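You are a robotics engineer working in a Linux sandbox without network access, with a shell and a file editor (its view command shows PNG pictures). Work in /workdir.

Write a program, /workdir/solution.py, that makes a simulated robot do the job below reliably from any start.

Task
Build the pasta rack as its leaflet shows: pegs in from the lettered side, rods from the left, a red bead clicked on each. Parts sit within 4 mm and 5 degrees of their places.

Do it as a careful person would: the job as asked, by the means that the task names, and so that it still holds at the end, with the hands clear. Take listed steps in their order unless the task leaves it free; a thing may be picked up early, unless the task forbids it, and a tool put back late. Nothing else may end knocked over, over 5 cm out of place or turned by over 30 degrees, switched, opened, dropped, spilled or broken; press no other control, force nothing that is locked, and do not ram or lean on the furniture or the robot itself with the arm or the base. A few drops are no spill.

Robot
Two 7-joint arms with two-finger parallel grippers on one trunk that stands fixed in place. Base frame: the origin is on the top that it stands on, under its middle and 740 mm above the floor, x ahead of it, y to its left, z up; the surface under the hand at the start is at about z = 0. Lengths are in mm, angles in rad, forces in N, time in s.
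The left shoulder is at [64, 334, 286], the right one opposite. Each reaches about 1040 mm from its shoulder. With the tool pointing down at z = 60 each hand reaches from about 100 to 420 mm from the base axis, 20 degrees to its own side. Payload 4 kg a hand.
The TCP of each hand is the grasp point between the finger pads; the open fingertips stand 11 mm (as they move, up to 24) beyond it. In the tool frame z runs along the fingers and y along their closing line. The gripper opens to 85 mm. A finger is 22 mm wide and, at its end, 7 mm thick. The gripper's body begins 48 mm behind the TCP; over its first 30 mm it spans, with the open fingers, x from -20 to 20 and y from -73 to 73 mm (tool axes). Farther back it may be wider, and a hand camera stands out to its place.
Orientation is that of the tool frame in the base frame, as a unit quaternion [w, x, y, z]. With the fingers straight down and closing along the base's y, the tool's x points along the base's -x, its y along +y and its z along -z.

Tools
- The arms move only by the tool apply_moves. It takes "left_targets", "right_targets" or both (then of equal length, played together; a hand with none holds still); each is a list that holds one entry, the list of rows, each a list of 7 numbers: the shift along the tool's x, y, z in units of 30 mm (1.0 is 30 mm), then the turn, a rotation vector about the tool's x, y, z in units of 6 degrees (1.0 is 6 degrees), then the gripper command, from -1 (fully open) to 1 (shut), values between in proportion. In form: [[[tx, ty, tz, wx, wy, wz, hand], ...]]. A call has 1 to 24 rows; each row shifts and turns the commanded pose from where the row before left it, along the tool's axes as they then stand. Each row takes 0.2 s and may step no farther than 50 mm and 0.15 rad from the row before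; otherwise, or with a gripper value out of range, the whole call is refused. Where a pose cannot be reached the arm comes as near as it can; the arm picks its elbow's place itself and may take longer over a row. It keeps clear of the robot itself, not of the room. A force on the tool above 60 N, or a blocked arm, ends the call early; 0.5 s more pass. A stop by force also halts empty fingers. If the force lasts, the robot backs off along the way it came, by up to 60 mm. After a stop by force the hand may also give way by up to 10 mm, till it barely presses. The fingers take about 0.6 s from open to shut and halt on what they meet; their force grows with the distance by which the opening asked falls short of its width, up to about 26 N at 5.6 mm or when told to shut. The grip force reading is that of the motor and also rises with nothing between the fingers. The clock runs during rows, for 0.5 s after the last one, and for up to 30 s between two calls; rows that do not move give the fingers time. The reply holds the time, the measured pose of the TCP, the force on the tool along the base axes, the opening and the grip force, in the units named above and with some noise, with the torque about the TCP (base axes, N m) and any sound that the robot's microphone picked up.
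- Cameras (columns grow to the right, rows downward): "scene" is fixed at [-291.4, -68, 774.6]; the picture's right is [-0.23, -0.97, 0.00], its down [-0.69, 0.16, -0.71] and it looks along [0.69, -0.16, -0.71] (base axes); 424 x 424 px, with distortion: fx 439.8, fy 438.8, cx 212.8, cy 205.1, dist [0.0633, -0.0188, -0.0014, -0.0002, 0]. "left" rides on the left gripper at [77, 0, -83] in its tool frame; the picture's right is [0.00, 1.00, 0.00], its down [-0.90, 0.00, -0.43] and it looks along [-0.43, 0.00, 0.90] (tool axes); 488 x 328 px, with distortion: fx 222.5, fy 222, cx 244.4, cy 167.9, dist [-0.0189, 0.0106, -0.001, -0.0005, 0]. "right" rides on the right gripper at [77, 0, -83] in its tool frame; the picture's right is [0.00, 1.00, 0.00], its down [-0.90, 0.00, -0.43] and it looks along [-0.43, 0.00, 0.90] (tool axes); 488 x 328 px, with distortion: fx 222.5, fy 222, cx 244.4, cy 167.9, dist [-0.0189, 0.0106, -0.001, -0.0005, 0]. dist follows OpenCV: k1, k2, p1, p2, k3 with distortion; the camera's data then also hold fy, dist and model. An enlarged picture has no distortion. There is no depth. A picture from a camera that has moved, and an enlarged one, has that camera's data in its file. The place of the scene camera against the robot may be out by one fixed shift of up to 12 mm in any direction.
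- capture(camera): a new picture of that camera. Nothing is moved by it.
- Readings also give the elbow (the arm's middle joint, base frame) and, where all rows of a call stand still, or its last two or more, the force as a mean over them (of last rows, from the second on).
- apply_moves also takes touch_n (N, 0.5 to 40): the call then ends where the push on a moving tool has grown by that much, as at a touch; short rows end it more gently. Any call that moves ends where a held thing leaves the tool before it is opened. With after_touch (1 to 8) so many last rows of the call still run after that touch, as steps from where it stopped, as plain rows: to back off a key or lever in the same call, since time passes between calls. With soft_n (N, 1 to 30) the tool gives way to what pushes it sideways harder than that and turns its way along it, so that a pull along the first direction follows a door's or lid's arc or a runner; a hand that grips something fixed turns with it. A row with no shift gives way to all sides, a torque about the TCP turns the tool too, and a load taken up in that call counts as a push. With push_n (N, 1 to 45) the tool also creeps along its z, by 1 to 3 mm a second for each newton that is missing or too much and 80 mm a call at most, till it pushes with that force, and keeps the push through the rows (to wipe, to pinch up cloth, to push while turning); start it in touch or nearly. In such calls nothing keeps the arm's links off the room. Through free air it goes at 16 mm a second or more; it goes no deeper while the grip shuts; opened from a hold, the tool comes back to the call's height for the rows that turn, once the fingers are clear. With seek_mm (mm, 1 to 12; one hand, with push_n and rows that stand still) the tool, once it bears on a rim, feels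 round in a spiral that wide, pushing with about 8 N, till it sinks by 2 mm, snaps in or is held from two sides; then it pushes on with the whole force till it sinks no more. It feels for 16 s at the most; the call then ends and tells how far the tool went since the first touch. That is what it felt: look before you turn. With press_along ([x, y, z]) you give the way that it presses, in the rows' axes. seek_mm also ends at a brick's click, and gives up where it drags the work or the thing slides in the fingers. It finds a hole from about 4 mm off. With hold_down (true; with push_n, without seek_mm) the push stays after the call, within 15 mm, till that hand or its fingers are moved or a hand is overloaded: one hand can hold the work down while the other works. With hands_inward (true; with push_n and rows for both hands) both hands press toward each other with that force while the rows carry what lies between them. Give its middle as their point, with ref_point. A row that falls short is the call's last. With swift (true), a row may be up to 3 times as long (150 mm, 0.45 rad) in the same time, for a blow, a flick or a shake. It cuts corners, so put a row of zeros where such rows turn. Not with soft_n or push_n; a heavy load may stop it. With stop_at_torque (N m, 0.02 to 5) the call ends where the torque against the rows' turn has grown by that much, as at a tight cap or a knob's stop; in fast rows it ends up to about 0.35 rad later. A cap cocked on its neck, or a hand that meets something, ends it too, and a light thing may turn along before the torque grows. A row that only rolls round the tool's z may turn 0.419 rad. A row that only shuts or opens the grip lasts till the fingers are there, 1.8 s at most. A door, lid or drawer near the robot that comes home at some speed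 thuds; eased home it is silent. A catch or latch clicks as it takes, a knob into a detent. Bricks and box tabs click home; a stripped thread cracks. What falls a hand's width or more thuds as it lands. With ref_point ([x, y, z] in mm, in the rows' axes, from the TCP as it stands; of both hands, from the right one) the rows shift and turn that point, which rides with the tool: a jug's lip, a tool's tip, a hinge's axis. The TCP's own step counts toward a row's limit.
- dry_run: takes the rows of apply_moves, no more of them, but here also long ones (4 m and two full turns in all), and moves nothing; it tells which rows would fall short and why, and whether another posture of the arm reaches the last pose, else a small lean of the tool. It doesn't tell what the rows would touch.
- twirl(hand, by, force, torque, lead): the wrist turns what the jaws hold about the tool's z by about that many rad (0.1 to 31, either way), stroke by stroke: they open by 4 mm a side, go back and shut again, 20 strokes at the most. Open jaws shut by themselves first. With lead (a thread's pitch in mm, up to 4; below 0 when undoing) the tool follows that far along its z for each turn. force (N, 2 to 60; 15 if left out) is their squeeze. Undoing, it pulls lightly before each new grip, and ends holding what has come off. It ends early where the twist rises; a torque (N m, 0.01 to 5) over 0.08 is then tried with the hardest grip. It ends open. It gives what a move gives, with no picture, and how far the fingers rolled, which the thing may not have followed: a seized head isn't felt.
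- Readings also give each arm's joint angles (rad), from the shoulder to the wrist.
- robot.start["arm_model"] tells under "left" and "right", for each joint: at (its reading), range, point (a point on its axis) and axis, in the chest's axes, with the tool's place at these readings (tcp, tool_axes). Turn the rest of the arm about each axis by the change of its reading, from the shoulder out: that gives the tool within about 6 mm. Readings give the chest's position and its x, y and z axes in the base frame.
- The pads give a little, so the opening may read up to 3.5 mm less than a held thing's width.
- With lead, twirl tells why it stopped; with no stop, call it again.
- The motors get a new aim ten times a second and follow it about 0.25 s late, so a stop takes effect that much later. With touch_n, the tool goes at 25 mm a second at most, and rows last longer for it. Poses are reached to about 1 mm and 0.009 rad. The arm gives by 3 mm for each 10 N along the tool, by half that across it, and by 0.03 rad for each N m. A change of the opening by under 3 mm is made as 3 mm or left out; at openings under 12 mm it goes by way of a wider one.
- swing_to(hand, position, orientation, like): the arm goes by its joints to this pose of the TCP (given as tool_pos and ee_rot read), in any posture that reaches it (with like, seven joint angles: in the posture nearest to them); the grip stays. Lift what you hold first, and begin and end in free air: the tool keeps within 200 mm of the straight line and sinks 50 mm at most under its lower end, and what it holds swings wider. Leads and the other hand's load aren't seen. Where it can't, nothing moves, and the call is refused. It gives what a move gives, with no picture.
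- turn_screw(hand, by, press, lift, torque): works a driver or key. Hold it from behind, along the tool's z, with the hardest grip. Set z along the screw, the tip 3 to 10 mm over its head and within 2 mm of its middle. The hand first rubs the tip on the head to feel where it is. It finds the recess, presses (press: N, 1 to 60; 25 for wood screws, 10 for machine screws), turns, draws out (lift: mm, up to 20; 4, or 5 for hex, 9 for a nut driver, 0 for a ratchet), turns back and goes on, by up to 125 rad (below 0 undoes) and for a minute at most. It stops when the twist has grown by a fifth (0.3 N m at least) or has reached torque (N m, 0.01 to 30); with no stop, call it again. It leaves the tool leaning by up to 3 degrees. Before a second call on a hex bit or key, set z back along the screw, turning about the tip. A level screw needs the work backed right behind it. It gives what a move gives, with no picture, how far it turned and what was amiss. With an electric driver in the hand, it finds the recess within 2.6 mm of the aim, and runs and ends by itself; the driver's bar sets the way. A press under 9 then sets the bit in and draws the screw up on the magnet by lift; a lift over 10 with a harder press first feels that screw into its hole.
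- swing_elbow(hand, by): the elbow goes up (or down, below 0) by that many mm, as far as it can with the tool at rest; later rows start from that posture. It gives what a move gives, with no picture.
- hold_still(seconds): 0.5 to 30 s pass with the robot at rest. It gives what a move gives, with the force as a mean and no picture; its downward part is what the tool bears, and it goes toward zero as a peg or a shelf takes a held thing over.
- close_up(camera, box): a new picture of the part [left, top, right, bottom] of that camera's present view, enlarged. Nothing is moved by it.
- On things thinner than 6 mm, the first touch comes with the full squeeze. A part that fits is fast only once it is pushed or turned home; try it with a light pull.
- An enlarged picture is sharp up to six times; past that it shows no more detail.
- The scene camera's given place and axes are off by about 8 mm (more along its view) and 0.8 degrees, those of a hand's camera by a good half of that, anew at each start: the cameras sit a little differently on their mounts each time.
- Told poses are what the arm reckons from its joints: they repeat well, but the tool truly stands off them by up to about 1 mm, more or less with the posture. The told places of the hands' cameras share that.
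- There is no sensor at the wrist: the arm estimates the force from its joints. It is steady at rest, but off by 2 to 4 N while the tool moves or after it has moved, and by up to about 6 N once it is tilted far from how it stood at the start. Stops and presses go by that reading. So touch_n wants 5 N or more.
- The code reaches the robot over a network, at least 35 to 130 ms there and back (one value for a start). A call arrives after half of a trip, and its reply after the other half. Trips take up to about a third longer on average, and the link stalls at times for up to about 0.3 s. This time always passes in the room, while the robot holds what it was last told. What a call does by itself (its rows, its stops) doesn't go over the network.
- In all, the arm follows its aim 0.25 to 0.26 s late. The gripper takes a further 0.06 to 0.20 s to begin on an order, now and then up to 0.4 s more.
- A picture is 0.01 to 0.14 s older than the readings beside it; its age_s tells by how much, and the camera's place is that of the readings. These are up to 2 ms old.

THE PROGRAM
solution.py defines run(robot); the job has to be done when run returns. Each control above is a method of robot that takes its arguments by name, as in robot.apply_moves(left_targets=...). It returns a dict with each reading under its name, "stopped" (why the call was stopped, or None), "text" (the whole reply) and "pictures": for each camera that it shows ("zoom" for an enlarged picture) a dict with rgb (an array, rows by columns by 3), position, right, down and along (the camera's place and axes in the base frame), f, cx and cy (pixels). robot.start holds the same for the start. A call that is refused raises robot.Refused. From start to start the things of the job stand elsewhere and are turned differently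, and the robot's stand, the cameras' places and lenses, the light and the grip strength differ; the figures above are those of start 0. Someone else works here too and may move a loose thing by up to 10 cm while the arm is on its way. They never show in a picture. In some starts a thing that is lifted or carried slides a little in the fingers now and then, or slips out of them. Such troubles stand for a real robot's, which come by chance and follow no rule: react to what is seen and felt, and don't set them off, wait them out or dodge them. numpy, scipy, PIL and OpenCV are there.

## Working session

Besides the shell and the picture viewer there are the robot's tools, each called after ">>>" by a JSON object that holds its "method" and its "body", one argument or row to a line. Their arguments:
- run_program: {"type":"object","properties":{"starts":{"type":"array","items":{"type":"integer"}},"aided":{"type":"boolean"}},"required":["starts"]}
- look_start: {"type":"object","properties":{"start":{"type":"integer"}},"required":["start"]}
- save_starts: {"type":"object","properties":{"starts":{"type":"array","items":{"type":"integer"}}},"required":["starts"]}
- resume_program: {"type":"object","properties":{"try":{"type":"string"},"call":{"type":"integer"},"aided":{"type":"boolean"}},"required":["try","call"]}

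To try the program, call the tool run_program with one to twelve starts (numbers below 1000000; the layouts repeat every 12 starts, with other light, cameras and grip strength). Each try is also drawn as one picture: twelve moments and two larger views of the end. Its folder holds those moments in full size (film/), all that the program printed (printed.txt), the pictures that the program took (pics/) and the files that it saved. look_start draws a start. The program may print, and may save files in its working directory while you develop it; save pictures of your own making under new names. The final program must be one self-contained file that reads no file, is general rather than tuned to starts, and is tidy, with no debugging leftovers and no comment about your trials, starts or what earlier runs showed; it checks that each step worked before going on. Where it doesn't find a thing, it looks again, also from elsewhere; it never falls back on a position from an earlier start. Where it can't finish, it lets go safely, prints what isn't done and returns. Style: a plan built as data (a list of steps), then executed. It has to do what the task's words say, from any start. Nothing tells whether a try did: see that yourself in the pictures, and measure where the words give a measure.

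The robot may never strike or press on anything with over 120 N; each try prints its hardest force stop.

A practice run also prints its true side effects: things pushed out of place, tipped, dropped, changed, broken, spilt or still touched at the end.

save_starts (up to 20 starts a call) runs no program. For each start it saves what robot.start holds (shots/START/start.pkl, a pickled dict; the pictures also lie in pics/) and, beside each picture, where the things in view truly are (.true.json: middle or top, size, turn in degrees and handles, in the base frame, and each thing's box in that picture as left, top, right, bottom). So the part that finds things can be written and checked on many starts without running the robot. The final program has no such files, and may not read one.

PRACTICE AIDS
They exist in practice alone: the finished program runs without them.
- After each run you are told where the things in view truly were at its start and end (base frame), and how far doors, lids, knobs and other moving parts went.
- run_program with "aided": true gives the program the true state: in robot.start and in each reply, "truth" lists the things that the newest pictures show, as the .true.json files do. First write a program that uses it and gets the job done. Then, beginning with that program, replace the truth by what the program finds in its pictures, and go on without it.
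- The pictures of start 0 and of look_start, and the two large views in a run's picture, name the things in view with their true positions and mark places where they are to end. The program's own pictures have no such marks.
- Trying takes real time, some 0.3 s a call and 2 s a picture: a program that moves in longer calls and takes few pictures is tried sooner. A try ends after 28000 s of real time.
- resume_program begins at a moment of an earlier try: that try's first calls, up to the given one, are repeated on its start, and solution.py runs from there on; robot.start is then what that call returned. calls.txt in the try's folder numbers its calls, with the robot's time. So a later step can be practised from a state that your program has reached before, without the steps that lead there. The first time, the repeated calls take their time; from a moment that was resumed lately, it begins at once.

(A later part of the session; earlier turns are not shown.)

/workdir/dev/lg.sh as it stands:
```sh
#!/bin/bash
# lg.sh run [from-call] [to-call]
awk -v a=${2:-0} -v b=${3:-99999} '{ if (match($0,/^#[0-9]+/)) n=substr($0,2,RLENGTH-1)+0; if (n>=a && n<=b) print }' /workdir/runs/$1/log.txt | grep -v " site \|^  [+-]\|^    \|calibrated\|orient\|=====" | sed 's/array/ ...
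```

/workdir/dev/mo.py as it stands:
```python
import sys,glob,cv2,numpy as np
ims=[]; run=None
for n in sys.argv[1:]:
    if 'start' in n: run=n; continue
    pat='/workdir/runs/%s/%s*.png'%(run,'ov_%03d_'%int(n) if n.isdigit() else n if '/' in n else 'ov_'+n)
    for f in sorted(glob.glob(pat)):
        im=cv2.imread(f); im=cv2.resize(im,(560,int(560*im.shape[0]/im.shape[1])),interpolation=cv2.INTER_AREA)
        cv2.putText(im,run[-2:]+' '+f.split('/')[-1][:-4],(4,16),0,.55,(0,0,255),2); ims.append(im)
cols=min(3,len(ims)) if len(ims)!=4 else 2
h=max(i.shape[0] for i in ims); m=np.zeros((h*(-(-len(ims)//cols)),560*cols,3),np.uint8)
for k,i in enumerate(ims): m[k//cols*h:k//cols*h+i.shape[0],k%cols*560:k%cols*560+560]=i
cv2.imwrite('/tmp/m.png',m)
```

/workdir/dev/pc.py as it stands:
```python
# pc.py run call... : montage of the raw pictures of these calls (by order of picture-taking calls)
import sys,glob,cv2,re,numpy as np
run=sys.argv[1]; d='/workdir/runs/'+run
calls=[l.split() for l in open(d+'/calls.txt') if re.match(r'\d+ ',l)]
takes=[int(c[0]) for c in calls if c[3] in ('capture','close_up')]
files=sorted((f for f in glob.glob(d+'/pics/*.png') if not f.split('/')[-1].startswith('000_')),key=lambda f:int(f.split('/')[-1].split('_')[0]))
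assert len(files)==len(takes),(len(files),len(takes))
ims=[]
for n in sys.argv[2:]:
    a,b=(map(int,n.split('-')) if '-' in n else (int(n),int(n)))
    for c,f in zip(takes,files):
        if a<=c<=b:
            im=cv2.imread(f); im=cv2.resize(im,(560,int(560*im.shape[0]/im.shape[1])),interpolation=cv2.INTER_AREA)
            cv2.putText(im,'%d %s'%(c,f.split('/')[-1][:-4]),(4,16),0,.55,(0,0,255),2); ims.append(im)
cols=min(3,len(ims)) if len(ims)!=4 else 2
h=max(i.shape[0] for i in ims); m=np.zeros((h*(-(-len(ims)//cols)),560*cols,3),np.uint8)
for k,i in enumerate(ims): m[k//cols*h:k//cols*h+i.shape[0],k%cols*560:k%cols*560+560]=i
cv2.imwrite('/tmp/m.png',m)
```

```bash
cd /workdir; cat src/h_work.py
```

```text
# ------------------------------------------------------------------ handling the parts

ON_TABLE = (4, 4, 0, 0, 0, 3)
IN_HAND, SLID, SWUNG = (1.2, 0.5, 1.2, 0.5, 0.5, 0.5), (12, 0.5, 12, 0.5, 1, 0.5), (2, 0.5, 2, 0.5, 10, 0.5)
CREPT, GUIDED = (10, 0.5, 10, 0.5, 4, 0.5), (1, 0.5, 12, 0.5, 0.5, 0)
SWINGS = [side * angle for angle in (3, 7, 12, 20, 30, 42, 55, 70, 90) for side in (-1, 1)]
RING = [(0, 0)] + [tuple(radius * circle(1)[k, :2]) for radius, every in ((7, 4), (15, 2)) for k in range(0, 20, every)]
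Search = namedtuple("Search", "leeway shifts")
ACROSS = Search((15, 15, 0, 0, 0, 5), [(x, y, 0, 0, 0, 0) for x, y in RING])
ASKEW = Search((0, 0, 15, 6, 0, 0), [(0, 0, z, yaw, 0, 0) for yaw in (0, -4, 4, -8, 8) for z in (0, -7, 7, -15, 15)])


class Worker:
    """Takes, measures, sets down and fits parts."""

    def __init__(self, rig):
        self.rig, self.planner = rig, Planner(rig)
        self.pinch, self.grasped, self.taken, self.in_hand, self.alarms = {}, {}, {}, None, []

    def screens(self, view, thing):
        """What may stand between a camera and a thing."""
        held = {entry[0]: (hand, entry[1]) for hand, entry in self.rig.load.items() if entry}
        screens = []
        for t in self.rig.things:
            T = self.rig.sighted(held[t][0]) @ held[t][1] if t in held else t.T
            if t is not thing and np.linalg.norm(T[:3, 3] - thing.T[:3, 3]) < 450 and t.kind in SHAPES:
                screens.append((t.shape, lambda T=T: view.of(T), 1.5 if t in held else -0.3))
        return screens

    def measure(self, view, thing, leeway=ON_TABLE, seat=None, pivot=np.zeros(3), search=ACROSS):
        """Refines where a thing is from a picture, and tells whether it was seen there; None if too little of it could show.

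        A thing on the table slides about; one with a seat sways about a point of that.
        """
        anchor, pivot = (thing.T, pose(thing.middle)) if seat is None else (seat, seat @ pose(pivot))
        start, screens = untwist(inv(pivot) @ thing.T @ inv(anchor) @ pivot), self.screens(view, thing)

        def sights(loose):
            return [Sight(view, thing.shape, lambda: view.of(loose.T), screens)]

        guesses = [(0, Loose(anchor, leeway, pivot, start))]
        shown = len(sights(guesses[0][1])[0].outline()[0])
        if shown < 20:
            note("hidden", (thing.kind, shown))
            return None
        if shown > 60 or thing.kind in ("peg", "bead") or search is ASKEW:
            guesses += [(0.08, Loose(anchor, np.maximum(leeway, search.leeway), pivot, start + by)) for by in search.shifts]
        loose, result = best_fit(sights, guesses, 0.8)
        note("measure", thing.kind, sights(loose)[0], loose, result)
        seen = result.good and (result.support > 0.78 or thing.kind != "bead" or seat is not None)
        if seen:
            thing.T = loose.T
        return bool(seen)

    def measure_held(self, hand, close_view=None, guided=False):
        """Refines how the hand holds its load, and tells whether that has kept still.

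        It may have slid or swung between the pads; if a hole guides it, it can only have slid lengthwise.
        """
        rig, pinch, H = self.rig, self.pinch[hand], self.grasped[hand]
        thing = rig.load[hand][0]
        thing.T = rig.sighted(hand) @ rig.load[hand][1]
        views = [close_view] if close_view else []

        def sights(loose):
            return [Sight(view, thing.shape, lambda view=view: view.of_held(loose.T), self.screens(view, thing)) for view in views]

        if views:
            loose, result = best_fit(sights, [(0, Loose(H, IN_HAND, pinch))])
        if not views or result.weakest < 0.7 or loose.strain > 1:
            views.append(rig.look(hand, carry(thing.T, corners(thing.shape))))
            guesses = [(0, Loose(H, IN_HAND, pinch))]
            if sum(len(sight.outline()[0]) for sight in sights(guesses[0][1])) < 15:
                return True
            if guided:
                guesses += [(0.07, Loose(H, GUIDED, pose(pinch[:3, 3], H[:3, :3]), (0, 0, z, 0, 0, 0))) for z in (0, -6, 6, -12, 12)]
            else:
                guesses += [(0.07, Loose(H, SLID, pinch, (x, 0, z, 0, 0, 0))) for x, z in RING]
                guesses += [(0.07, Loose(H, SWUNG, pinch, (0, 0, 0, 0, angle, 0))) for angle in SWINGS]
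            loose, result = best_fit(sights, guesses, 0.94)
            if not thing.shape.rounds and (np.abs(loose.d) > IN_HAND)[::2].any():
                loose.leeway = np.maximum(loose.leeway, CREPT)
                result = fit(sights(loose), [loose], (1.5, 1, 0.7))
        note("held", thing.kind, sights(loose)[-1], loose, result)
        if not result.good:
            raise Trouble("the %s can't be made out in the fingers" % thing.kind)
        rig.load[hand] = thing, loose.T
        if loose.leeway.max() > 9:
            self.grasped[hand] = loose.T
        return loose.leeway.max() < 9 and loose.strain < 2

    def mind_ground(self, hand, place, radius=130):
        """Looks for anything unknown on the table round a place, and marks it as an obstacle."""
        rig, view = self.rig, self.rig.look(hand)
        points = np.array([(*(place[:2] + step), 8) for step in itertools.product(np.arange(-radius, radius, 4), repeat=2)])
        points = points[np.all([points @ normal < offset - 25 for normal, offset in rig.edges], 0)]
        seen, held = carry(inv(view.camera), points), {entry[0]: rig.sighted(h) @ entry[1] for h, entry in rig.load.items() if entry}
        boxes = [box for t in rig.things for box in placed_boxes(t.shape, held.get(t, t.T), 25 if t.kind == "leaflet" else 9)]
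        uv = view.pixels(seen)
        odd = view.inside(uv, 5) & (sample(off_colour(view.rgb), uv)[:, 0] > 0.7) & (sample(view.rgb, uv) @ (1.0, 0, -1.0) > 22)
        eye = view.camera[:3, 3]
        odd = points[odd & ~view.hides(seen, 4) & ~behind_boxes(eye, eye + (points - eye) * eye[2] / (eye[2] - 8), boxes)]
        for alarm in self.alarms:
            odd = odd[~behind_boxes(alarm.T[:3, 3] + 1e5 * Z, odd, boxes_of([alarm]))]
        note("ground", (len(odd), odd.mean(0).round() if len(odd) else ""))
        if len(odd) > 12:
            shape = Shape()
            for cell in np.unique(np.round(odd[:, :2] / 30) * 30, axis=0):
                shape.bulk((*cell, 22), (40, 40, 44))
            self.alarms.append(Thing("unknown", pose(), shape))
            rig.things.append(self.alarms[-1])
            raise Trouble("something unknown lies in the hand's way")

    def close(self, hand, thing, grasp):
        """Shuts the fingers on a thing, which centres it between them."""
        held = inv(self.rig.sighted(hand)) @ thing.T
        pinch = shift(z=tip_reach(grasp.width) - 9)
        off = untwist(inv(pinch) @ held @ grasp.G @ pinch)
        held = pinch @ twist(off * (1, 0, 1, 0, 1, 0)) @ inv(pinch) @ inv(grasp.G)
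        opening = self.rig.grip(hand, 0)
        note("grip", self.rig, hand)
        if abs(opening - grasp.width) > 4:
            raise Trouble("the fingers did not get hold of the %s" % thing.kind)
        self.rig.load[hand], self.pinch[hand], self.grasped[hand] = (thing, held), pinch, held

    def seize(self, thing, way, grasp):
        """Goes to a thing, measures it once more and grips it; gives the tool's pose there."""
        rig, hand = self.rig, way.hand
        rig.grip(hand, grasp.opening)
        rig.travel(way)
        rig.call("hold_still", seconds=0.5)
        view = rig.look(hand, carry(thing.T, corners(thing.shape)))
        if not self.measure(view, thing):
            raise Trouble("the %s is not where it was" % thing.kind)
        self.mind_ground(hand, (thing.T @ grasp.G)[:3, 3])
        at = rig.trimmed(hand, thing.T @ grasp.G)
        back = unit(way.poses[0][:3, 3] - way.poses[1][:3, 3])
        rig.slide(hand, moved(at, 45 * back), step=20)
        if rig.slide(hand, at, step=5, touch_n=12):
            rig.slide(hand, moved(at, 60 * back))
            raise Trouble("the fingers met something on their way to the %s" % thing.kind)
        self.close(hand, thing, grasp)
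        return at

    def take(self, thing, way, T, grasp):
        rig, hand = self.rig, way.hand
        thing.T, self.taken[hand], self.in_hand = T, (0, way, T, grasp), thing
        at = self.seize(thing, way, grasp)
        rig.slide(hand, moved(at, 12 * Z), step=6)
        rig.slide(hand, moved(at, lift(thing)), step=15)
        note("lifted", rig, hand)
        self.measure_held(hand)

    def release(self, hand, opening, back):
        rig = self.rig
        thing, H = rig.load[hand]
        thing.T = rig.sighted(hand) @ H
        rig.grip(hand, opening)
        rig.load[hand] = None
        rig.slide(hand, moved(rig.aim[hand], back), step=12)

    def put(self, hand, spot, grasp):
        """Sets the hand's load down; if that has slid so far that the fingers would touch first, as it was taken."""
        rig = self.rig
        thing, H = rig.load[hand]
        way = (self.planner.put_way(hand, thing, spot, grasp._replace(G=inv(H)), rig.things)
               or self.planner.put_way(hand, thing, spot, grasp, rig.things))
        if not way:
            raise Trouble("no way to set the %s down" % thing.kind)
        rig.travel(way)
        self.mind_ground(hand, Thing(thing.kind, spot).middle, 180)
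        if not rig.slide(hand, moved(way.poses[1], 8 * Z), step=5, touch_n=10):
            rig.slide(hand, moved(way.poses[1], -0.5 * Z), step=2, touch_n=8)
        note("put", rig, hand)
        self.release(hand, grasp.opening, 70 * Z)
        thing.T = spot
        if not self.measure(rig.look(hand, carry(thing.T, corners(thing.shape))), thing):
            raise Trouble("the %s has not stayed where it was put" % thing.kind)
        self.in_hand = None

    def move(self, thing, detour):
        pick, T, grasp, spot = detour
        note("move", (thing.kind, pick.hand, grasp.tilt, thing.middle.round(), Thing(thing.kind, spot).middle.round()))
        self.take(thing, pick, T, grasp)
        self.put(pick.hand, spot, grasp)

    def drag(self, rack, T, way, post, grasp):
        """Slides the rack by one of its posts till its foot stands at T."""
        rig, hand, change = self.rig, way.hand, T @ inv(rack[0].T)
        at = self.seize(post, way, grasp)
        rig.slide(hand, change @ at, step=5, touch_n=25)
        note("dragged", rig, hand)
        for part in rack:
            part.T = rig.aim[hand] @ inv(at) @ part.T
        self.release(hand, grasp.opening, -55 * rig.aim[hand][:3, 2])

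    def withdraw(self, hand):
        """Takes a hand a little way out from among the things, by the clearest of a few straight moves."""
        rig, now = self.rig, self.rig.tool(hand)
        space = rig.space(hand, load=rig.load[hand], partner=rig.body(other(hand)))
        ways = [moved(now, 60 * unit(up * Z - back * now[:3, 2])) for up, back in ((1, 0), (1, 1), (0, 1))]
        room = [space.tool_clearance([glide(now, T, share) for share in (0.15, 0.3, 0.6, 1)]).clip(None, 20).sum() for T in ways]
        if space.tool_clearance([now])[0] < 20:
            rig.slide(hand, ways[np.argmax(room)], step=5, touch_n=15)
```

```bash
cd /workdir; cat src/i_survey.py; for n in 60 61 65 68; do echo == $n; cat runs/044_start$n/printed.txt | head -30; done
```

```text
# ------------------------------------------------------------------ surveying the table

STOCK = ({"leaflet": 1}, {"foot": 1}, {"rod": 5}, {"rest": 1}, {"bar": 2, "post": 2}, {"bead": 5}, {"peg": 2})
SURE, LIKELY, BACK = 1.25, 0.85, 480.0


def slab(height):
    """Stands for whatever may be on the table, as long as that isn't known."""
    return Thing("slab", pose(), Shape().bulk((1190, 0, height / 2), (2000, 4000, height)))


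def unlike(views):
    """A rating of camera poses that is the worse the more they are turned like those of the views."""
    return lambda axes, along: sum(5 * np.exp((axes * view.camera[:3, :3]).sum((1, 2)) - 3) for view in views) + 0 * along[:, 0]


class Surveyor:
    """Looks round, finds the things on the table and learns how the cameras sit."""

    def __init__(self, rig):
        self.rig, self.sights, self.foot_places = rig, [], []

    @property
    def known(self):
        return [thing for thing in self.rig.things if thing.kind in SHAPES]

    def missing(self, kinds):
        counts = {kind: count - sum(thing.kind == kind for thing in self.rig.things) for kind, count in kinds.items()}
        return {kind: count for kind, count in counts.items() if count > 0}

    def bound(self, views, doubt):
        """Takes all sides of the table but the robot's own for walls, which can't be where the arms are."""
        rig, sides = self.rig, table_sides(views)
        balls = np.vstack([rig.body(hand) for hand in HANDS] + [arm.column for arm in rig.arms.values()])
        rig.edges = sides
        rig.walls = [(normal, max(offset - doubt, (balls[:, :3] @ normal + balls[:, 3]).max() + 14)) for normal, offset in sides[1:]]
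        rig.walls.append((-X, BACK))

    def peer(self, points, distances, hands=HANDS, **options):
        """A view of the points from the free hand that is best placed for it, or None."""
        rig = self.rig
        for hand in sorted(hands, key=lambda hand: np.linalg.norm(points.mean(0) - rig.arms[hand].shoulder - 200 * X)):
            try:
                if hand not in rig.busy and rig.watch(hand, points, distances, **options):
                    return rig.look(hand, points if len(points) > 1 else None, 40)
            except Trouble as trouble:
                note("peer %s" % trouble, rig, hand)
        return None

    def look_round(self, views, wanted=True, rough=()):
        """Adds views from above till the wanted plots on the table have each shown in two of them."""
        rig, tried, tall = self.rig, np.zeros(PLOTS.shape[:2], bool), screening(self.known)
        near = np.min([np.linalg.norm(PLOTS - arm.shoulder[:2], axis=-1) for arm in rig.arms.values()], 0)
        wanted = wanted & (near > 70) & (near < 900) & (np.linalg.norm(PLOTS + (20, 0), axis=-1) > 85)
        for thing in self.known:
            wanted &= ~section(thing, 10, PLOTS)
        cover = sum(np.minimum(regard(view, 10, tall)[1], 0.5) for view in views)
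        for _ in range(16):
            table = np.all([PLOTS @ normal[:2] < offset - 20 for normal, offset in rig.edges], 0)
            lack = np.clip(0.85 - cover, 0, 1) * (wanted & table & ~tried)
            lack = cv2.GaussianBlur(lack * (1 + 0.2 * rig.random.random(lack.shape)), (0, 0), 7) * (lack > 0)
            if lack.max() < 0.1:
                break
            spot = PLOTS[np.unravel_index(lack.argmax(), lack.shape)]
            tried |= np.linalg.norm(PLOTS - spot, axis=-1) < 110
            view = self.peer(np.array([(*spot, 10)]), (470, 560), slopes=(89, 75, 62), dislike=lambda axes, along: 6 + 6 * along[:, 2])
            if view:
                views.append(view)
                cover = cover + np.minimum(regard(view, 10, tall)[1], 0.5)
                if rough:
                    self.bound(views + rough, 30)

    def pick_out(self, kinds, views):
        """The things of these kinds, so many of each, that fit the views best and lie clear of each other; with their marks."""
        found = [entry for kind, count in kinds.items() for entry in candidates(kind, count, views, self.known, self.rig.edges)]
        chosen = {}
        for mark, thing, score, result in sorted(found, key=lambda entry: -entry[0]):
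            wanted = sum(t.kind == thing.kind for t in chosen) < kinds[thing.kind]
            if wanted and mark > LIKELY and all(overlap(thing, t) < 6 for t in [*chosen, *self.known]):
                note("cand", thing, mark, score, (result, mark > SURE))
                chosen[thing] = mark
        return chosen

    def look_over(self, thing, views, dislike=lambda axes, along: 0, **options):
        """Adds a close view of a thing, from another side than in the close views so far."""
        earlier = unlike([view for view in views if view.subject is not None and np.linalg.norm(view.subject - thing.middle) < 30
                          and view.hand in options.get("hands", HANDS)])
        view = self.peer(carry(thing.T, corners(thing.shape)), (280, 350, 440), **options,
                         dislike=lambda axes, along: earlier(axes, along) + dislike(axes, along))
        if view:
            view.subject = thing.middle
            views.append(view)
        return view

    def orient(self, thing, views):
        """Settles which way round a thing lies, by its holes or letters, and notes whether the views leave any doubt.

        A hole can be faint, so a blank end is proof only where the other end stands on the table.
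        """
        poses, boxes = (thing.T, thing.T @ TELLS[thing.kind].flip), boxes_of(t for t in self.known if t is not thing)
        patches = [(carry(T, centre), T[:3, :3] @ unit(np.cross(a, b))) for T in poses for centre, a, b in TELLS[thing.kind].patches]
        level = 0.2 if thing.kind == "bead" and not can_roll(thing.kind, thing.T) else 0.07

        def dislike(axes, along):
            return np.min([6 + 6 * along @ normal + 6 * behind_boxes(centre, thing.middle - 300 * along, boxes, 3) for centre, normal in patches], 0)

        for looks_left in (3, 2, 1, 0):
            marks = [[mark for view in views for mark in darkness(view, thing, T, self.known)] for T in poses]
            note("orient " + thing.kind, [np.round(m, 2) for m in marks])
            lead = np.subtract(*(np.median(found) - level if found else 0 for found in marks))
            if abs(lead) > 0.12 or not looks_left:
                break
            view = self.look_over(thing, views, dislike, slopes=(35, 50, 70, 89))
            if view:
                loose = Loose(thing.T, ON_TABLE, pose(thing.middle))
                if fit(sights_of(thing, loose, [view], self.known), [loose]).good:
                    poses = loose.T, loose.T @ TELLS[thing.kind].flip
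        thing.T, thing.sure = poses[int(lead < 0)], abs(lead) > 0.12

    def study(self, thing):
        """Settles from close by how a thing lies; from afar, a standing and a lying bead look alike."""
        views, pivot = [], pose(thing.middle)
        if thing.kind == "bead" and all(self.look_over(thing, views, slopes=(50, 65, 80)) for _ in range(2)):
            poses = [on_table(*thing.middle[:2], yaw) @ centred("bead", lie.T) for lie in LIES["bead"] for yaw in range(0, lie.period, 30)]
            loose, result = best_fit(lambda loose: sights_of(thing, loose, views, self.known),
                                     [(0, Loose(T, (8, 8, 0, 0, 0, 20), pivot)) for T in poses], 1)
            note("study", "bead", sights_of(thing, loose, views, self.known)[0], loose, result); note("study2", "bead", sights_of(thing, loose, views, self.known)[1], loose, result)
            thing.T = loose.T if result.good else thing.T
        self.orient(thing, views)

    def take_stock(self, views, groups=STOCK):
        """Adds what is missing to the known things, as far as the views and some closer ones show it; tells whether that was all."""
        for kinds in groups:
            for looks_left in (2, 1, 0):
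                found = self.pick_out(self.missing(kinds), views)
                sure = [thing for thing, mark in found.items() if mark > (SURE if looks_left else SURE - 0.15)]
                self.rig.things += sure
                for thing in sure:
                    if thing.kind in TELLS:
                        self.orient(thing, views)
                if not looks_left or not [thing for thing in found if thing not in sure and self.look_over(thing, views, slopes=(60, 75, 89))]:
                    break
        return not any(self.missing(kinds) for kinds in groups)

    def views_of(self, thing):
        """Views of a thing, one after another: from where the hands are, and then from elsewhere."""
        rig, points, views = self.rig, carry(thing.T, corners(thing.shape)), []
        for hand in sorted(HANDS, key=lambda hand: np.linalg.norm(rig.eye(hand) - thing.middle)):
            shows = rig.would_see(hand, carry(inv(rig.tool(hand)), points), rig.opening(hand), rig.load[hand])
            if shows.mean() > 0.45 and np.linalg.norm(rig.eye(hand) - thing.middle) < 480:
                yield rig.look(hand, points, 25)
        while len(views) < 3 and self.look_over(thing, views, slopes=(35, 50, 65, 80)):
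            yield views[-1]

    def recount(self, place, loose):
        """Looks afresh, round a place and then ever wider, for what is missing and what of the loose things has moved."""
        views, before = [], list(self.rig.things)
        for radius in (170, 450, 3000):
            self.look_round(views, np.linalg.norm(PLOTS - place[:2], axis=-1) < radius)
            for thing in [thing for thing in loose if thing in self.rig.things]:
                at = Loose(thing.T, ON_TABLE, pose(thing.middle))
                sights = [sight for sight in sights_of(thing, at, best_views(views, thing, 3), self.known) if len(sight.outline()[0]) > 40]
                result = sights and fit(sights, [at])
                if sights and result.count >= 20 and not result.good:
                    note("gone " + thing.kind, (thing.middle, result))
                    self.rig.things.remove(thing)
            if self.take_stock(views):
                break
        for thing in self.rig.things:
            thing.sure &= thing in before or thing.kind != "bead"

    def find_rack(self, foot, parts):
        """Looks afresh for the foot, which has been moved with the parts on it."""
        views = []
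        self.look_round(views, np.linalg.norm(PLOTS - foot.middle[:2], axis=-1) < 260)
        found = candidates("foot", 1, views, [thing for thing in self.known if thing not in parts], self.rig.edges)
        mark, seen, *_ = max(found, key=lambda entry: entry[0], default=(0, None))
        if mark < LIKELY:
            raise Trouble("the foot is not to be found")
        note("cand", seen, mark, _[0], (_[1], True))
        change = min((seen.T, seen.T @ turn(Z, 180)), key=lambda T: apart(T, foot.T)[1]) @ inv(foot.T)
        for part in parts:
            part.T = change @ part.T

    def lock_on(self, foot, loose, view):
        """The foot's sight in a view, paired with its edges wherever near they show, however the camera sits; or None."""
        if len(sights_of(foot, loose, [view], self.known)[0].outline()[0]) < 100:
            return None
        pivot = pose(foot.middle, view.camera[:3, :3])
        own, result = best_fit(lambda own: sights_of(foot, own, [view], self.known),
                               [(0, Loose(foot.T, (15, 15, 15, 1, 1, 1), pivot, (x, y, 0, 0, 0, 0))) for x, y in RING], 0.8)
        sight, = sights_of(foot, own, [view], self.known)
        sight.match(1.5)
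        sight.place = lambda: view.of(loose.T)
        return sight if result.good else None

    def calibrate(self, foot, views, more):
        """Fits the cameras' mounts and the foot's place together, to the views and so many close ones from each hand."""
        rig, loose = self.rig, Loose(foot.T, (15, 15, 0.3, 0.1, 0.1, 4))
        self.foot_places.append(loose)
        looses, fresh = [*self.foot_places, *rig.mounts.values()], list(views)
        for hand in sorted(HANDS, key=lambda hand: np.linalg.norm(rig.arms[hand].shoulder - foot.middle)):
            for _ in range(more):
                fresh.append(self.look_over(foot, views, hands=(hand,)))
                self.sights += filter(None, (self.lock_on(foot, loose, view) for view in fresh if view))
                for reach in (40, 15, 5) * bool(self.sights):
                    adjust(self.sights, looses, reach)
                foot.T, fresh = loose.T, []
        if not all(sum(sight.view.hand == hand for sight in self.sights) > 1 for hand in HANDS):
            raise Trouble("the foot does not show well enough in both hands' cameras")
        for reach in (8, 4, 2):
            result = adjust(self.sights, looses + [sight.view.slack for sight in self.sights], reach)
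        foot.T = loose.T
        note("calibrated", foot, self.sights, rig.mounts, result)

    def survey(self):
        """The first look at the table, with all that is on it still unknown."""
        rig, self.sights, self.foot_places = self.rig, [], []
        first = [rig.view(picture, camera) for camera, picture in rig.robot.start["pictures"].items()]
        views, scene = [view for view in first if view.hand], [view for view in first if not view.hand]
        self.bound(first, 30)
        rig.play({hand: rig.rows(hand, [moved(rig.aim[hand], max(350 - rig.aim[hand][2, 3], 0) * Z)], 30, 4) for hand in HANDS})
        rig.things = [slab(275)]
        self.look_round(views, rough=scene)
        self.bound(views + scene, 5)
        for kinds in STOCK[:2]:
            rig.things += self.pick_out(kinds, views)
        if self.missing({**STOCK[0], **STOCK[1]}):
            raise Trouble("the foot or the leaflet is not to be seen")
        _, leaflet, foot = rig.things
        rig.things = [slab(70), leaflet, foot]
        self.calibrate(foot, views, 4)
        self.orient(foot, views)
        rig.things.remove(leaflet)
        rig.things += self.pick_out(STOCK[0], views) or [leaflet]
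        if not self.take_stock(views):
            self.look_round(views)
            self.take_stock(views)
        rig.things = self.known
== 60
left peg: the foot is not where it was
right cross bar: a part slipped out of the fingers
bead 1: the right cross bar is not where it was
bead 1: the right cross bar is not where it was
bead 1: the right cross bar is not where it was
bead 1: the right cross bar is not where it was
bead 1: the right cross bar is not where it was
bead 1: the right cross bar is not where it was
bead 1: the right cross bar is not where it was
bead 1: the right cross bar is not where it was
Not done: bead 1, bead 2, bead 3, bead 4, bead 5, last look
t=2887 calls 1867 cpu 440
== 61
rod 3: rod 3 does not go into the right cross bar
bead 2: the right arm was stopped on its way: stopped (right hand): the held thing left the tool; the commanded pose is now the measured one
bead 4: the right arm was stopped on its way: stopped (right hand): the held thing left the tool; the commanded pose is now the measured one
bead 5: the right arm was stopped on its way: stopped (right hand): the held thing left the tool; the commanded pose is now the measured one
bead 5: no bead is to be found
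bead 5: no bead is to be found
bead 5: no bead is to be found
bead 5: no bead is to be found
bead 5: no bead is to be found
bead 5: no bead is to be found
bead 5: no bead is to be found
Not done: bead 5, last look
t=2494 calls 1754 cpu 383
== 65
foot: the bar is not where it was
foot: the bar has not stayed where it was put
left peg: no peg can be brought to its seat
left peg: no peg can be brought to its seat
left peg: no peg can be brought to its seat
left peg: no peg can be brought to its seat
left peg: no peg can be brought to its seat
left peg: no peg can be brought to its seat
left peg: no peg can be brought to its seat
left peg: no peg can be brought to its seat
Not done: left peg, right peg, left cross bar, right cross bar, rod 1, rod 2, rod 3, rod 4, rod 5, bead 1, bead 2, bead 3, bead 4, bead 5, last look
t=817 calls 406 cpu 293
== 68
bead 4: the fingers did not get hold of the bead
bead 5: no bead can be brought to its seat
bead 5: no bead can be brought to its seat
bead 5: no bead can be brought to its seat
bead 5: no bead can be brought to its seat
bead 5: no bead can be brought to its seat
bead 5: no bead can be brought to its seat
bead 5: no bead can be brought to its seat
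bead 5: no bead can be brought to its seat
Not done: bead 5, last look
t=1368 calls 994 cpu 278
```

```bash
cd /workdir; grep -n "STEP bead 1\|TROUBLE" runs/044_start60/log.txt | head -14 | cut -c1-160; n=$(grep -m1 "STEP bead 1" runs/044_start60/log.txt | sed 's/^#\([0-9]*\).*/\1/'); echo $n; W=200 dev/lg.sh 044_start60 $n $((n+60)) | head -60
```

```text
142:#386 TROUBLE the foot is not where it was
250:#555 TROUBLE a part slipped out of the fingers
566:#1186 STEP bead 1 click 1895.8
592:#1261 TROUBLE the right cross bar is not where it was
622:#1298 STEP bead 1 click 2078.8
641:#1342 TROUBLE the right cross bar is not where it was
671:#1381 STEP bead 1 click 2192.4
690:#1427 TROUBLE the right cross bar is not where it was
720:#1464 STEP bead 1 click 2306.7
739:#1508 TROUBLE the right cross bar is not where it was
769:#1546 STEP bead 1 click 2428.3
788:#1589 TROUBLE the right cross bar is not where it was
818:#1623 STEP bead 1 click 2534.4
837:#1673 TROUBLE the right cross bar is not where it was
1186
#1186 measure rod sup 0.87 0.80 n 150 [-0.45 -0.24 -0.14 -0.13 -0. 0. ] WIDE
#1186 seated rod 5 (True, ([-0.45, -0.24, -0.14, -0.13, -0. , 0. ]), ([-0.37, -0.66, 2.12, -0.09, -0.05, 0. ]))
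#1186 creep rod sup 0.87 0.80 n 150 [-0.08 -0.19 -0.1 -0.12 -0.09 0. ] 
#1186 creep (np.False_, (-0.1))
#1186 STEP bead 1 click 1895.8
#1189 measure rod sup 0.94 0.83 n 152 [-3.12 0.2 -1.85 -0.1 0.26 0.01] WIDE
#1189 seated rod 1 (True, ([-3.12, 0.2 , -1.85, -0.1 , 0.26, 0.01]), ([-3.41, -0.27, -4.2 , -0.05, 0.33, 0.01]))
#1189 creep rod sup 0.96 0.74 n 147 [-1.12 -1.13 -1.27 -0.19 0.11 0. ] 
#1189 creep (np.False_, (-1.3))
#1189 move ('bead', 'right', 0, ([ 541., -508., 10.]), ([285., 45., 10.]))
#1194 measure bead sup 0.99 0.99 n 77 [0.49 0.46 0. 0. 0. 0. ] 
#1195 ground (0, '')
#1198 grip t=1919.5 pos [ 540.2 -508.8 27.4] F [0.1 1. 0.6] open 22.0 37.8 
#1200 lifted t=1922.0 pos [ 540.1 -508.7 97.1] F [ 0.4 0.2 -1.1] open 22.0 37.6 
#1201 held bead sup 0.98 0.98 n 31 [-0.28 -0.19 1.5 0. -0.06 0. ] 
#1206 ground (0, '')
#1208 put t=1936.7 pos [286.7 45.6 27.6] F [2.4 1.9 2.7] open 22.0 37.4 
#1211 measure bead sup 0.99 0.98 n 77 [2.36 2.21 0. 0. 0. 0. ] 
#1211 fetch bead 1 ('left', 55, ([ 8., -6., 26.]), ([287., 47., 10.]))
#1230 measure bead sup 0.99 0.99 n 72 [-1.51 -1.29 0. 0. 0. 0. ] 
#1231 ground (0, '')
#1234 grip t=1981.9 pos [281.8 37.8 25.5] F [ 4.1 -1.9 2. ] open 22.0 37.6 
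#1236 lifted t=1984.2 pos [281.9 37.8 96.3] F [ 2.2 -1.2 -0.1] open 22.0 37.5 
#1237 held bead sup 0.95 0.85 n 33 [-0.68 -0.08 0.3 0.01 0.12 0.01] 
#1241 refused left [ 0.3 0.23 -0.52 1.28 -2.13 -0.76 -0.19] -> [ 0.18 0.44 -0.57 1.45 -1.41 -0.09 -0.4 ] [646.4 23.6 609.8] [684.08 -96.75 515.53]
```

```bash
cd /workdir; W=200 dev/lg.sh 044_start60 1241 1262; W=200 dev/lg.sh 044_start60 1335 1343;  python dev/mo.py 044_start60 1261 1342 ; sed -n 1255,1263p runs/044_start60/calls.txt | cut -c1-200
```

```text
#1241 refused left [ 0.3 0.23 -0.52 1.28 -2.13 -0.76 -0.19] -> [ 0.18 0.44 -0.57 1.45 -1.41 -0.09 -0.4 ] [646.4 23.6 609.8] [684.08 -96.75 515.53]
#1247 measure foot sup 0.85 0.71 n 331 [-2.62 -0.17 0. 0. 0. -0.23] 
#1255 measure bar sup 0.97 0.89 n 231 [ 1.96 0.08 -0.38 0. -0.39 -1.56] 
#1257 backed t=2024.1 pos [ 379.3 -422.2 261.8] F [-1.3 -2. -0.2] open 0.0 27.7 
#1258 measure bar sup 0.98 0.91 n 223 [ 3.08 -0.28 -0.36 -0.14 -0.05 0.25] 
#1260 hidden ('bar', 15)
#1261 TROUBLE the right cross bar is not where it was
#1336 measure bar sup 0.96 0.71 n 237 [ 2.44 -0.35 -0.37 -0.07 -0.25 0.38] 
#1338 backed t=2136.8 pos [ 380.4 -422.8 262.9] F [ 0.3 -1.6 -2.2] open 0.0 30.4 
#1339 measure bar sup 0.95 0.73 n 229 [ 3.14 0.31 -0.22 -0.13 -0.04 0.38] 
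#1341 hidden ('bar', 16)
#1342 TROUBLE the right cross bar is not where it was
1255 2021.1 s close_up
1256 2022.4 s apply_moves
1257 2024.1 s apply_moves
1258 2024.2 s close_up
1259 2025.5 s apply_moves
1260 2025.5 s close_up
1261 2026.9 s apply_moves
1262 2028.9 s swing_to
1263 2031.4 s swing_toTraceback (most recent call last):
  File "/workdir/dev/mo.py", line 10, in <module>
    h=max(i.shape[0] for i in ims); m=np.zeros((h*(-(-len(ims)//cols)),560*cols,3),np.uint8)
ValueError: max() iterable argument is empty
```

```bash
cd /workdir; python dev/pc.py 044_start60 1260 1341 1247 1255; sed -n 566,592p runs/044_start60/log.txt | grep -i "fetch\|refused" | cut -c1-200; grep "fetch bead" runs/044_start60/log.txt | cut -c1-150
```

```text
#1211 fetch bead 1 ('left', 55, array([ 8., -6., 26.]), array([287.,  47.,  10.]))
#1241 refused left [ 0.3   0.23 -0.52  1.28 -2.13 -0.76 -0.19] -> [ 0.18  0.44 -0.57  1.45 -1.41 -0.09 -0.4 ] [646.4  23.6 609.8] [684.08 -96.75 515.53]
#1211 fetch bead 1 ('left', 55, array([ 8., -6., 26.]), array([287.,  47.,  10.]))
#1307 fetch bead 1 ('left', 55, array([ 8., -6., 26.]), array([286.,  45.,  10.]))
#1390 fetch bead 1 ('left', 55, array([ 8., -6., 26.]), array([285.,  45.,  10.]))
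#1473 fetch bead 1 ('left', 55, array([ 8., -6., 26.]), array([285.,  45.,  10.]))
#1555 fetch bead 1 ('left', 55, array([ 8., -6., 26.]), array([285.,  46.,  10.]))
#1636 fetch bead 1 ('left', 55, array([ 8., -6., 26.]), array([284.,  90.,  10.]))
#1718 fetch bead 1 ('left', 55, array([ 8., -6., 26.]), array([284.,  89.,  10.]))
#1807 fetch bead 1 ('left', 55, array([ 8., -6., 26.]), array([285.,  90.,  10.]))
```

View /tmp/m.png

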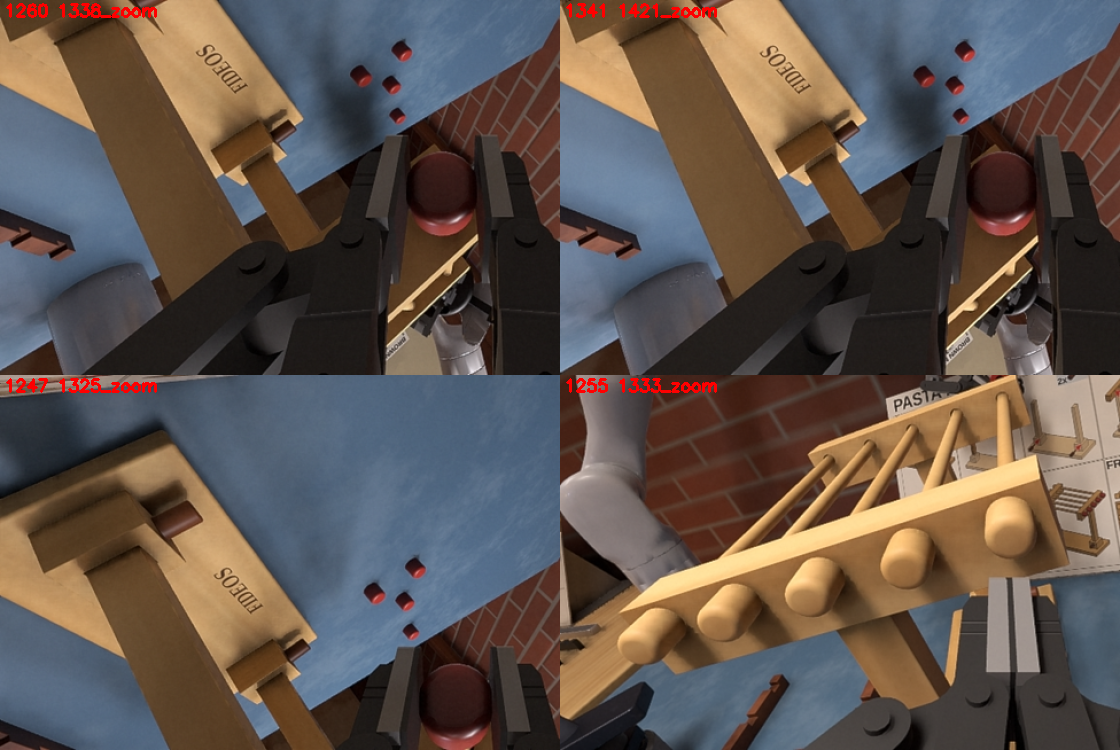

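```bash
cd /workdir; cat src/e_rig.py
```

```text
# ------------------------------------------------------------------ driving the robot

OPEN, LONGEST_HOP = 85.0, 0.9
Way = namedtuple("Way", "hand poses trail cost")


class Rig:
    """The robot's arms and cameras, and what is known of the things round them."""

    def __init__(self, robot):
        self.robot, self.reading, self.heard = robot, robot.start, ""
        chest = pose(robot.start["chest position"], Rotation.from_matrix(np.array(robot.start["chest axes"]).T).as_matrix())
        self.arms = {hand: Arm(robot.start["arm_model"][hand], chest) for hand in HANDS}
        self.mounts = {hand: Loose(np.eye(4), (5, 5, 12, 0.6, 0.6, 0.6)) for hand in HANDS}
        self.lens = {hand: inv(self.tool(hand)) @ View(robot.start["pictures"][hand], None).told for hand in HANDS}
        for lens in self.lens.values():
            lens[1, 3] = 0.0
        self.aim = {hand: self.tool(hand) for hand in HANDS}
        self.bias = {hand: np.eye(4) for hand in HANDS}
        self.asked = {hand: OPEN for hand in HANDS}
        self.load = {hand: None for hand in HANDS}
        self.things, self.walls, self.edges, self.busy = [], [], [], set()
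        self.random = np.random.default_rng(0)

    # readings

    def tool(self, hand):
        w, x, y, z = self.reading[hand + "_ee_rot"]
        return pose(self.reading[hand + "_tool_pos"], Rotation.from_quat([x, y, z, w]).as_matrix())

    def sighted(self, hand):
        """The tool's pose as its camera reckons it."""
        return self.tool(hand) @ self.bias[hand]

    def joints(self, hand):
        return np.array(self.reading[hand + "_joint angles"])

    def opening(self, hand):
        return self.reading[hand + "_grip_width"]

    def force(self, hand):
        return np.array(self.reading[hand + "_wrist_force"])

    def call(self, name, **arguments):
        self.reading = getattr(self.robot, name)(**arguments)
        self.heard += "".join(line for line in self.reading["text"].splitlines() if line.startswith("heard"))
        return self.reading["stopped"]

    # room

    def body(self, hand, q=None):
        """The balls that fill an arm with its load, as it stands or in the given postures."""
        q = self.joints(hand)[None] if q is None else q
        borne = np.vstack([hand_balls(self.opening(hand)), filling_balls(self.load[hand])])
        centres, radii = self.arms[hand].balls(q, borne)
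        return np.column_stack([centres.reshape(-1, 3), np.tile(radii, len(q))])

    def fixed(self, hand):
        """The other arm's balls, if it is busy and can't make room."""
        return self.body(other(hand)) if other(hand) in self.busy else NO_BALLS

    def space(self, hand, opening=None, load=None, things=None, mates=(), partner=NO_BALLS):
        """The room for one arm among things; partner holds the other arm's balls, if it is to count."""
        held = [entry[0] for entry in (load, *self.load.values()) if entry]
        things = [thing for thing in (self.things if things is None else things) if thing not in held]
        boxes, touched = (boxes_of(thing for thing in things if (thing in mates) == wanted) for wanted in (False, True))
        column = self.arms[other(hand)].column
        others = [TRUNK, BEHIND_TRUNK, column, column[-1] + (0, 0, 45, -5), partner]
        opening = self.opening(hand) if opening is None else opening
        return Space(self.arms[hand], hand_balls(opening), filling_balls(load), boxes, touched, self.walls, np.vstack(others))

    def way(self, hand, poses, space, starts=None):
        """The best posture for straight moves through the poses, or None."""
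        trail, cost = space.follow(poses, starts)
        if not len(trail):
            return None
        arm = self.arms[hand]
        elbow = arm.balls(trail[:, 0], np.zeros((0, 4)))[0][:, 6]
        cost = cost + (arm.shoulder[2] + arm.upper - elbow[:, 2]) / 300
        cost = cost + 0.3 * np.abs(trail[:, 0] - self.joints(hand)).max(1) + 0.1 * np.abs(trail[:, 0, [0, 2, 4]]).sum(1)
        return Way(hand, poses, trail[cost.argmin()], cost.min())

    # moves

    def rows(self, hand, poses, step, count=None):
        rows, now = [], self.aim[hand]
        for target in poses:
            far, angle = apart(now, target)
            steps, start = count or int(max(far / step, angle / min(6, step / 4))) + 1, now
            for k in range(steps):
                new = glide(start, target, (k + 1) / steps)
                d = untwist(inv(now) @ new)
                rows.append(([float(v) for v in np.r_[d[:3] / 30, d[3:] / 6, 1 - 2 * self.asked[hand] / OPEN]], new))
                now = new
        return rows

    def play(self, rows, **options):
        """Plays each hand's rows together, and tells why they were stopped, if they were."""
        for k in range(0, len(next(iter(rows.values()))), 24):
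            targets = {hand + "_targets": [[row for row, _ in part[k:k + 24]]] for hand, part in rows.items()}
            stopped = self.call("apply_moves", **targets, **options)
            for hand, part in rows.items():
                aim = part[k:k + 24][-1][1]
                astray = stopped or "push_n" in options or apart(aim, self.tool(hand))[0] > 15
                self.aim[hand] = self.tool(hand) if astray else aim
            if stopped and "left the tool" in stopped:
                raise Trouble("a part slipped out of the fingers")
            if stopped:
                return stopped
        return None

    def slide(self, hand, *poses, step=30, **options):
        """Moves the tool straight through the poses."""
        return self.play({hand: self.rows(hand, poses, step)}, **options)

    def trimmed(self, hand, T):
        """The aim that brings the tool, as its camera reckons it, to T."""
        return T @ inv(self.bias[hand])

    def settle(self, hand, T, point):
        """Moves the tool to T, and shifts it till a point that rides on it is where T puts it."""
        aim = self.trimmed(hand, T)
        for _ in range(4):
            self.slide(hand, aim, step=6)
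            error = carry(T, point) - carry(self.sighted(hand), point)
            if np.linalg.norm(error) < 0.55:
                break
            aim = moved(aim, np.clip(error, -3, 3) * 0.8)
        return self.aim[hand]

    def grip(self, hand, opening):
        self.asked[hand] = opening
        self.play({hand: self.rows(hand, [self.aim[hand]], 30)})
        return self.opening(hand)

    def swing(self, hand, T, q):
        x, y, z, w = Rotation.from_matrix(T[:3, :3]).as_quat()
        stopped = self.call("swing_to", hand=hand, position=[float(v) for v in T[:3, 3]],
                            orientation=[float(v) for v in (w, x, y, z)], like=[float(v) for v in q])
        self.aim[hand] = self.tool(hand) if stopped else T
        return stopped

    def crowding(self, hand, q, balls):
        """How much an arm, in a posture, is in the way of the balls."""
        body = self.body(hand, q[None])
        gaps = ball_gaps(body[:, :3], body[:, 3], balls)
        return np.maximum(BERTH + 15 - gaps[2:], 0).max() + 10 * np.maximum(15 - gaps, 0).max()

    def travel(self, way, clear=NO_BALLS):
        """Takes an arm through free air to a way's first pose; the other arm makes room for it and for the balls given."""
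        hand, partner, route = way.hand, other(way.hand), None
        if partner not in self.busy:
            route = self.space(hand, load=self.load[hand]).route(self.joints(hand), way.trail[0], self.random)
            swept = [np.linspace(a, b, int(np.abs(b - a).max() / 0.12) + 2) for a, b in zip(route or [], (route or [])[1:])]
            needed = np.vstack([self.body(hand, way.trail[::2]), clear])
            self.park(partner, needed, self.body(hand, np.vstack(swept)) if swept else NO_BALLS)
        if not self.reach(hand, way.trail[0], way.poses[0], route):
            raise Trouble("no clear route for the %s arm" % hand)

    def park(self, hand, needed=None, wanted=NO_BALLS):
        """Puts an arm up, out of the way of the needed balls and, if it can be, of the wanted ones; unless it is so already."""
        arm, now = self.arms[hand], self.joints(hand)
        choices = np.array([(a, b * sign, 0 if sign > 0 else np.sign(now[2]) * 2.8, c, now[4] / 2, d, now[6])
                            for a in np.linspace(-2.8, 2.8, 15) for b in (-0.6, -0.3, 0.15, 0.5) for sign in (1, -1)
                            for c in (0.9, 1.5) for d in (1.2, -1.2)])
        space = self.space(hand, load=self.load[hand], partner=self.body(other(hand)))

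        def cost(q):
            crowding = 0 if needed is None else self.crowding(hand, q, needed) + min(self.crowding(hand, q, wanted), 60)
            return crowding / 6 + np.abs(q - now).max() + 0.3 * np.abs(q - now).sum()

        if needed is None or cost(now) > 1:
            choices = choices[(space.clearance(choices) > 29) & (arm.tool(choices)[:, 2, 3] > 400)]
            for q in sorted([*choices] + [now] * (needed is not None), key=cost)[:6]:
                if q is now or self.reach(hand, q, arm.tool(q[None])[0]):
                    return
            raise Trouble("no place to rest the %s arm" % hand)

    def reach(self, hand, q, end, route=None):
        """Brings an arm to a posture, by the given route if that is clear; tells whether it got there."""
        for margins in ((22, BERTH), (22, 20), (12, 8)):
            space = self.space(hand, load=self.load[hand], partner=self.body(other(hand)))
            route = space.route(self.joints(hand), q, self.random, margins, route)
            if route and self.follow(hand, route, end, space):
                return True
            route = None
        return False

    def follow(self, hand, route, end, space):
        """Swings along a route in hops, shorter ones where they are refused; tells whether the arm kept to it."""
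        arm, now, longest = self.arms[hand], route[0], LONGEST_HOP
        for corner in route[1:]:
            while now is not corner:
                q = space.hop(now, corner, longest)
                try:
                    stopped = self.swing(hand, end if q is route[-1] else arm.tool(q[None])[0], q)
                except self.robot.Refused:
                    note("refused", self, hand, q)
                    longest = min(np.abs(q - now).max() / 1.9, 0.25)
                    if longest < 0.03:
                        return False
                    continue
                if stopped:
                    raise Trouble("the %s arm was stopped on its way: %s" % (hand, stopped))
                if np.abs(self.joints(hand) - q).max() > 0.25: note("astray", self, hand, q)
                if np.abs(self.joints(hand) - q).max() > 0.5:
                    return False
                now, longest = q, min(1.3 * longest, LONGEST_HOP)
        return True

    # pictures

    def view(self, picture, hand):
        """The view for a picture just taken, by a hand's camera or else by the fixed one."""
        balls = [self.body(h)[:LIMB_BALLS if h == hand else None] for h in HANDS] + [TRUNK] + [arm.column for arm in self.arms.values()]
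        if hand not in HANDS:
            return View(picture, Loose(pose(), np.zeros(6)), balls=np.vstack(balls))
        view = View(picture, self.mounts[hand], hand, self.lens[hand], self.opening(hand), np.vstack(balls))
        self.bias[hand] = shift(*(inv(self.tool(hand)) @ view.tool)[:3, 3])
        return view

    def would_see(self, hand, points, opening, load=None):
        """Which points, given in the tool's frame, the hand's camera sees past its fingers and its load."""
        lens, whole = self.lens[hand] @ self.mounts[hand].T, View(self.robot.start["pictures"][hand], None)
        shows = whole.inside(whole.pixels(carry(inv(lens), points)), 15)
        boxes = finger_boxes(opening) + (placed_boxes(load[0].shape, load[1]) if load else [])
        return shows & ~behind_boxes(lens[:3, 3], points, boxes, 1.5)

    def look(self, hand, points=None, border=15):
        """A picture from a hand's camera, enlarged to the given points with a border in mm."""
        if points is not None:
            whole = View(self.robot.start["pictures"][hand], None)
            points = np.linspace(points, np.mean(points, 0), 6).reshape(-1, 3)
            seen = carry(inv(self.tool(hand) @ self.lens[hand] @ self.mounts[hand].T), points)
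            uv = whole.pixels(seen)
            uv, pad = uv[uv[:, 0] > -1e3], border * whole.f[0] / max(np.median(seen[:, 2]), 50)
            if len(uv):
                size = np.array([whole.width, whole.height])
                low, high = np.clip(uv.min(0) - pad, 0, size), np.clip(uv.max(0) + pad, 0, size)
                span = size * np.clip(((high - low) / size).max(), 0.2, 1)
                low = np.clip((low + high - span) / 2, 0, size - span)
                if span[0] < 0.9 * size[0]:
                    box = [int(v) for v in np.r_[low, low + span]]
                    return self.view(self.robot.close_up(camera=hand, box=box)["pictures"]["zoom"], hand)
        return self.view(self.robot.capture(camera=hand)["pictures"][hand], hand)

    def eye(self, hand):
        return carry(self.tool(hand), self.lens[hand][:3, 3])

    def in_view(self, hand, T, q, points, balls):
        """Whether the hand's camera would see all the points from the tool pose T, past the robot and the leaflet."""
        eye = carry(T, self.lens[hand][:3, 3])
        balls = [balls, TRUNK] + [arm.column for arm in self.arms.values()] + ([] if q is None else [self.body(hand, q[None])[:LIMB_BALLS]])
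        hidden = behind_balls(eye, points, np.vstack(balls)) | behind_boxes(eye, points, boxes_of(t for t in self.things if t.kind == "leaflet"))
        return not hidden.any() and self.would_see(hand, carry(inv(T), points), self.opening(hand), self.load[hand]).all()

    def vantage(self, hand, points, distances, slopes=(45, 60, 75, 89), avoid=NO_BALLS, dislike=lambda axes, along: 0):
        """The way to a pose from which the hand's camera sees the points, or None.

        dislike rates the camera's axes and its lines of sight, many at once; the arm keeps clear of the balls to avoid.
        """
        fixed, now, middle = self.fixed(hand), self.tool(hand), (points.min(0) + points.max(0)) / 2
        space = self.space(hand, load=self.load[hand], partner=np.vstack([fixed, avoid + (0, 0, 0, 10)]))
        eyes = [(turn(Z, bearing) @ turn(Y, 90 + slope), distance) for slope in slopes for distance in distances
                for bearing in range(0, 360, 30 if slope < 80 else 360)]
        aims = [(turn(Z, roll) @ turn(X, -14) @ turn(Y, aside) @ inv(self.lens[hand] @ self.mounts[hand].T), abs(aside) / 100)
                for roll in range(0, 360, 45) for aside in (0, -24, 24)]
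        poses = np.array([pose(middle) @ T @ shift(z=-distance) for T, distance in eyes])[:, None] @ np.array([T for T, _ in aims])
        costs = np.add.outer([distance / min(distances) for _, distance in eyes], [cost for _, cost in aims])
        poses, stretch, ways = poses.reshape(-1, 4, 4), self.arms[hand].stretch(poses).ravel(), []
        costs = costs.ravel() + stretch + np.linalg.norm(poses[:, :3, 3] - now[:3, 3], axis=1) / 600
        costs += (3 - (poses[:, :3, :3] * now[:3, :3]).sum((1, 2))) / 5 + dislike((poses @ self.lens[hand])[:, :3, :3], unit(
            middle - (poses @ self.lens[hand])[:, :3, 3]))
        usable = np.nonzero((stretch < 1) & (costs < 50))[0]
        usable = usable[space.tool_clearance(poses[usable]) > 20] if len(usable) else usable
        for k in usable[np.argsort(costs[usable])]:
            way = self.in_view(hand, poses[k], None, points, fixed) and self.way(hand, [poses[k]], space)
            if way and self.in_view(hand, poses[k], way.trail[0], points, fixed):
                ways.append(way._replace(cost=way.cost + 2 * costs[k]))
            if len(ways) == 6:
                break
        return min(ways, key=lambda way: way.cost, default=None)

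    def watch(self, hand, points, distances, **options):
        """Brings the hand's camera to where it sees the points, and tells whether there is such a place."""
        way = self.vantage(hand, points, distances, **options)
        if not way:
            return False
        lines = np.linspace(points, carry(way.poses[0], self.lens[hand][:3, 3]), 8).reshape(-1, 3)
        self.travel(way, np.column_stack([lines, np.full(len(lines), 10)]))
        self.call("hold_still", seconds=0.5)
        return True
```

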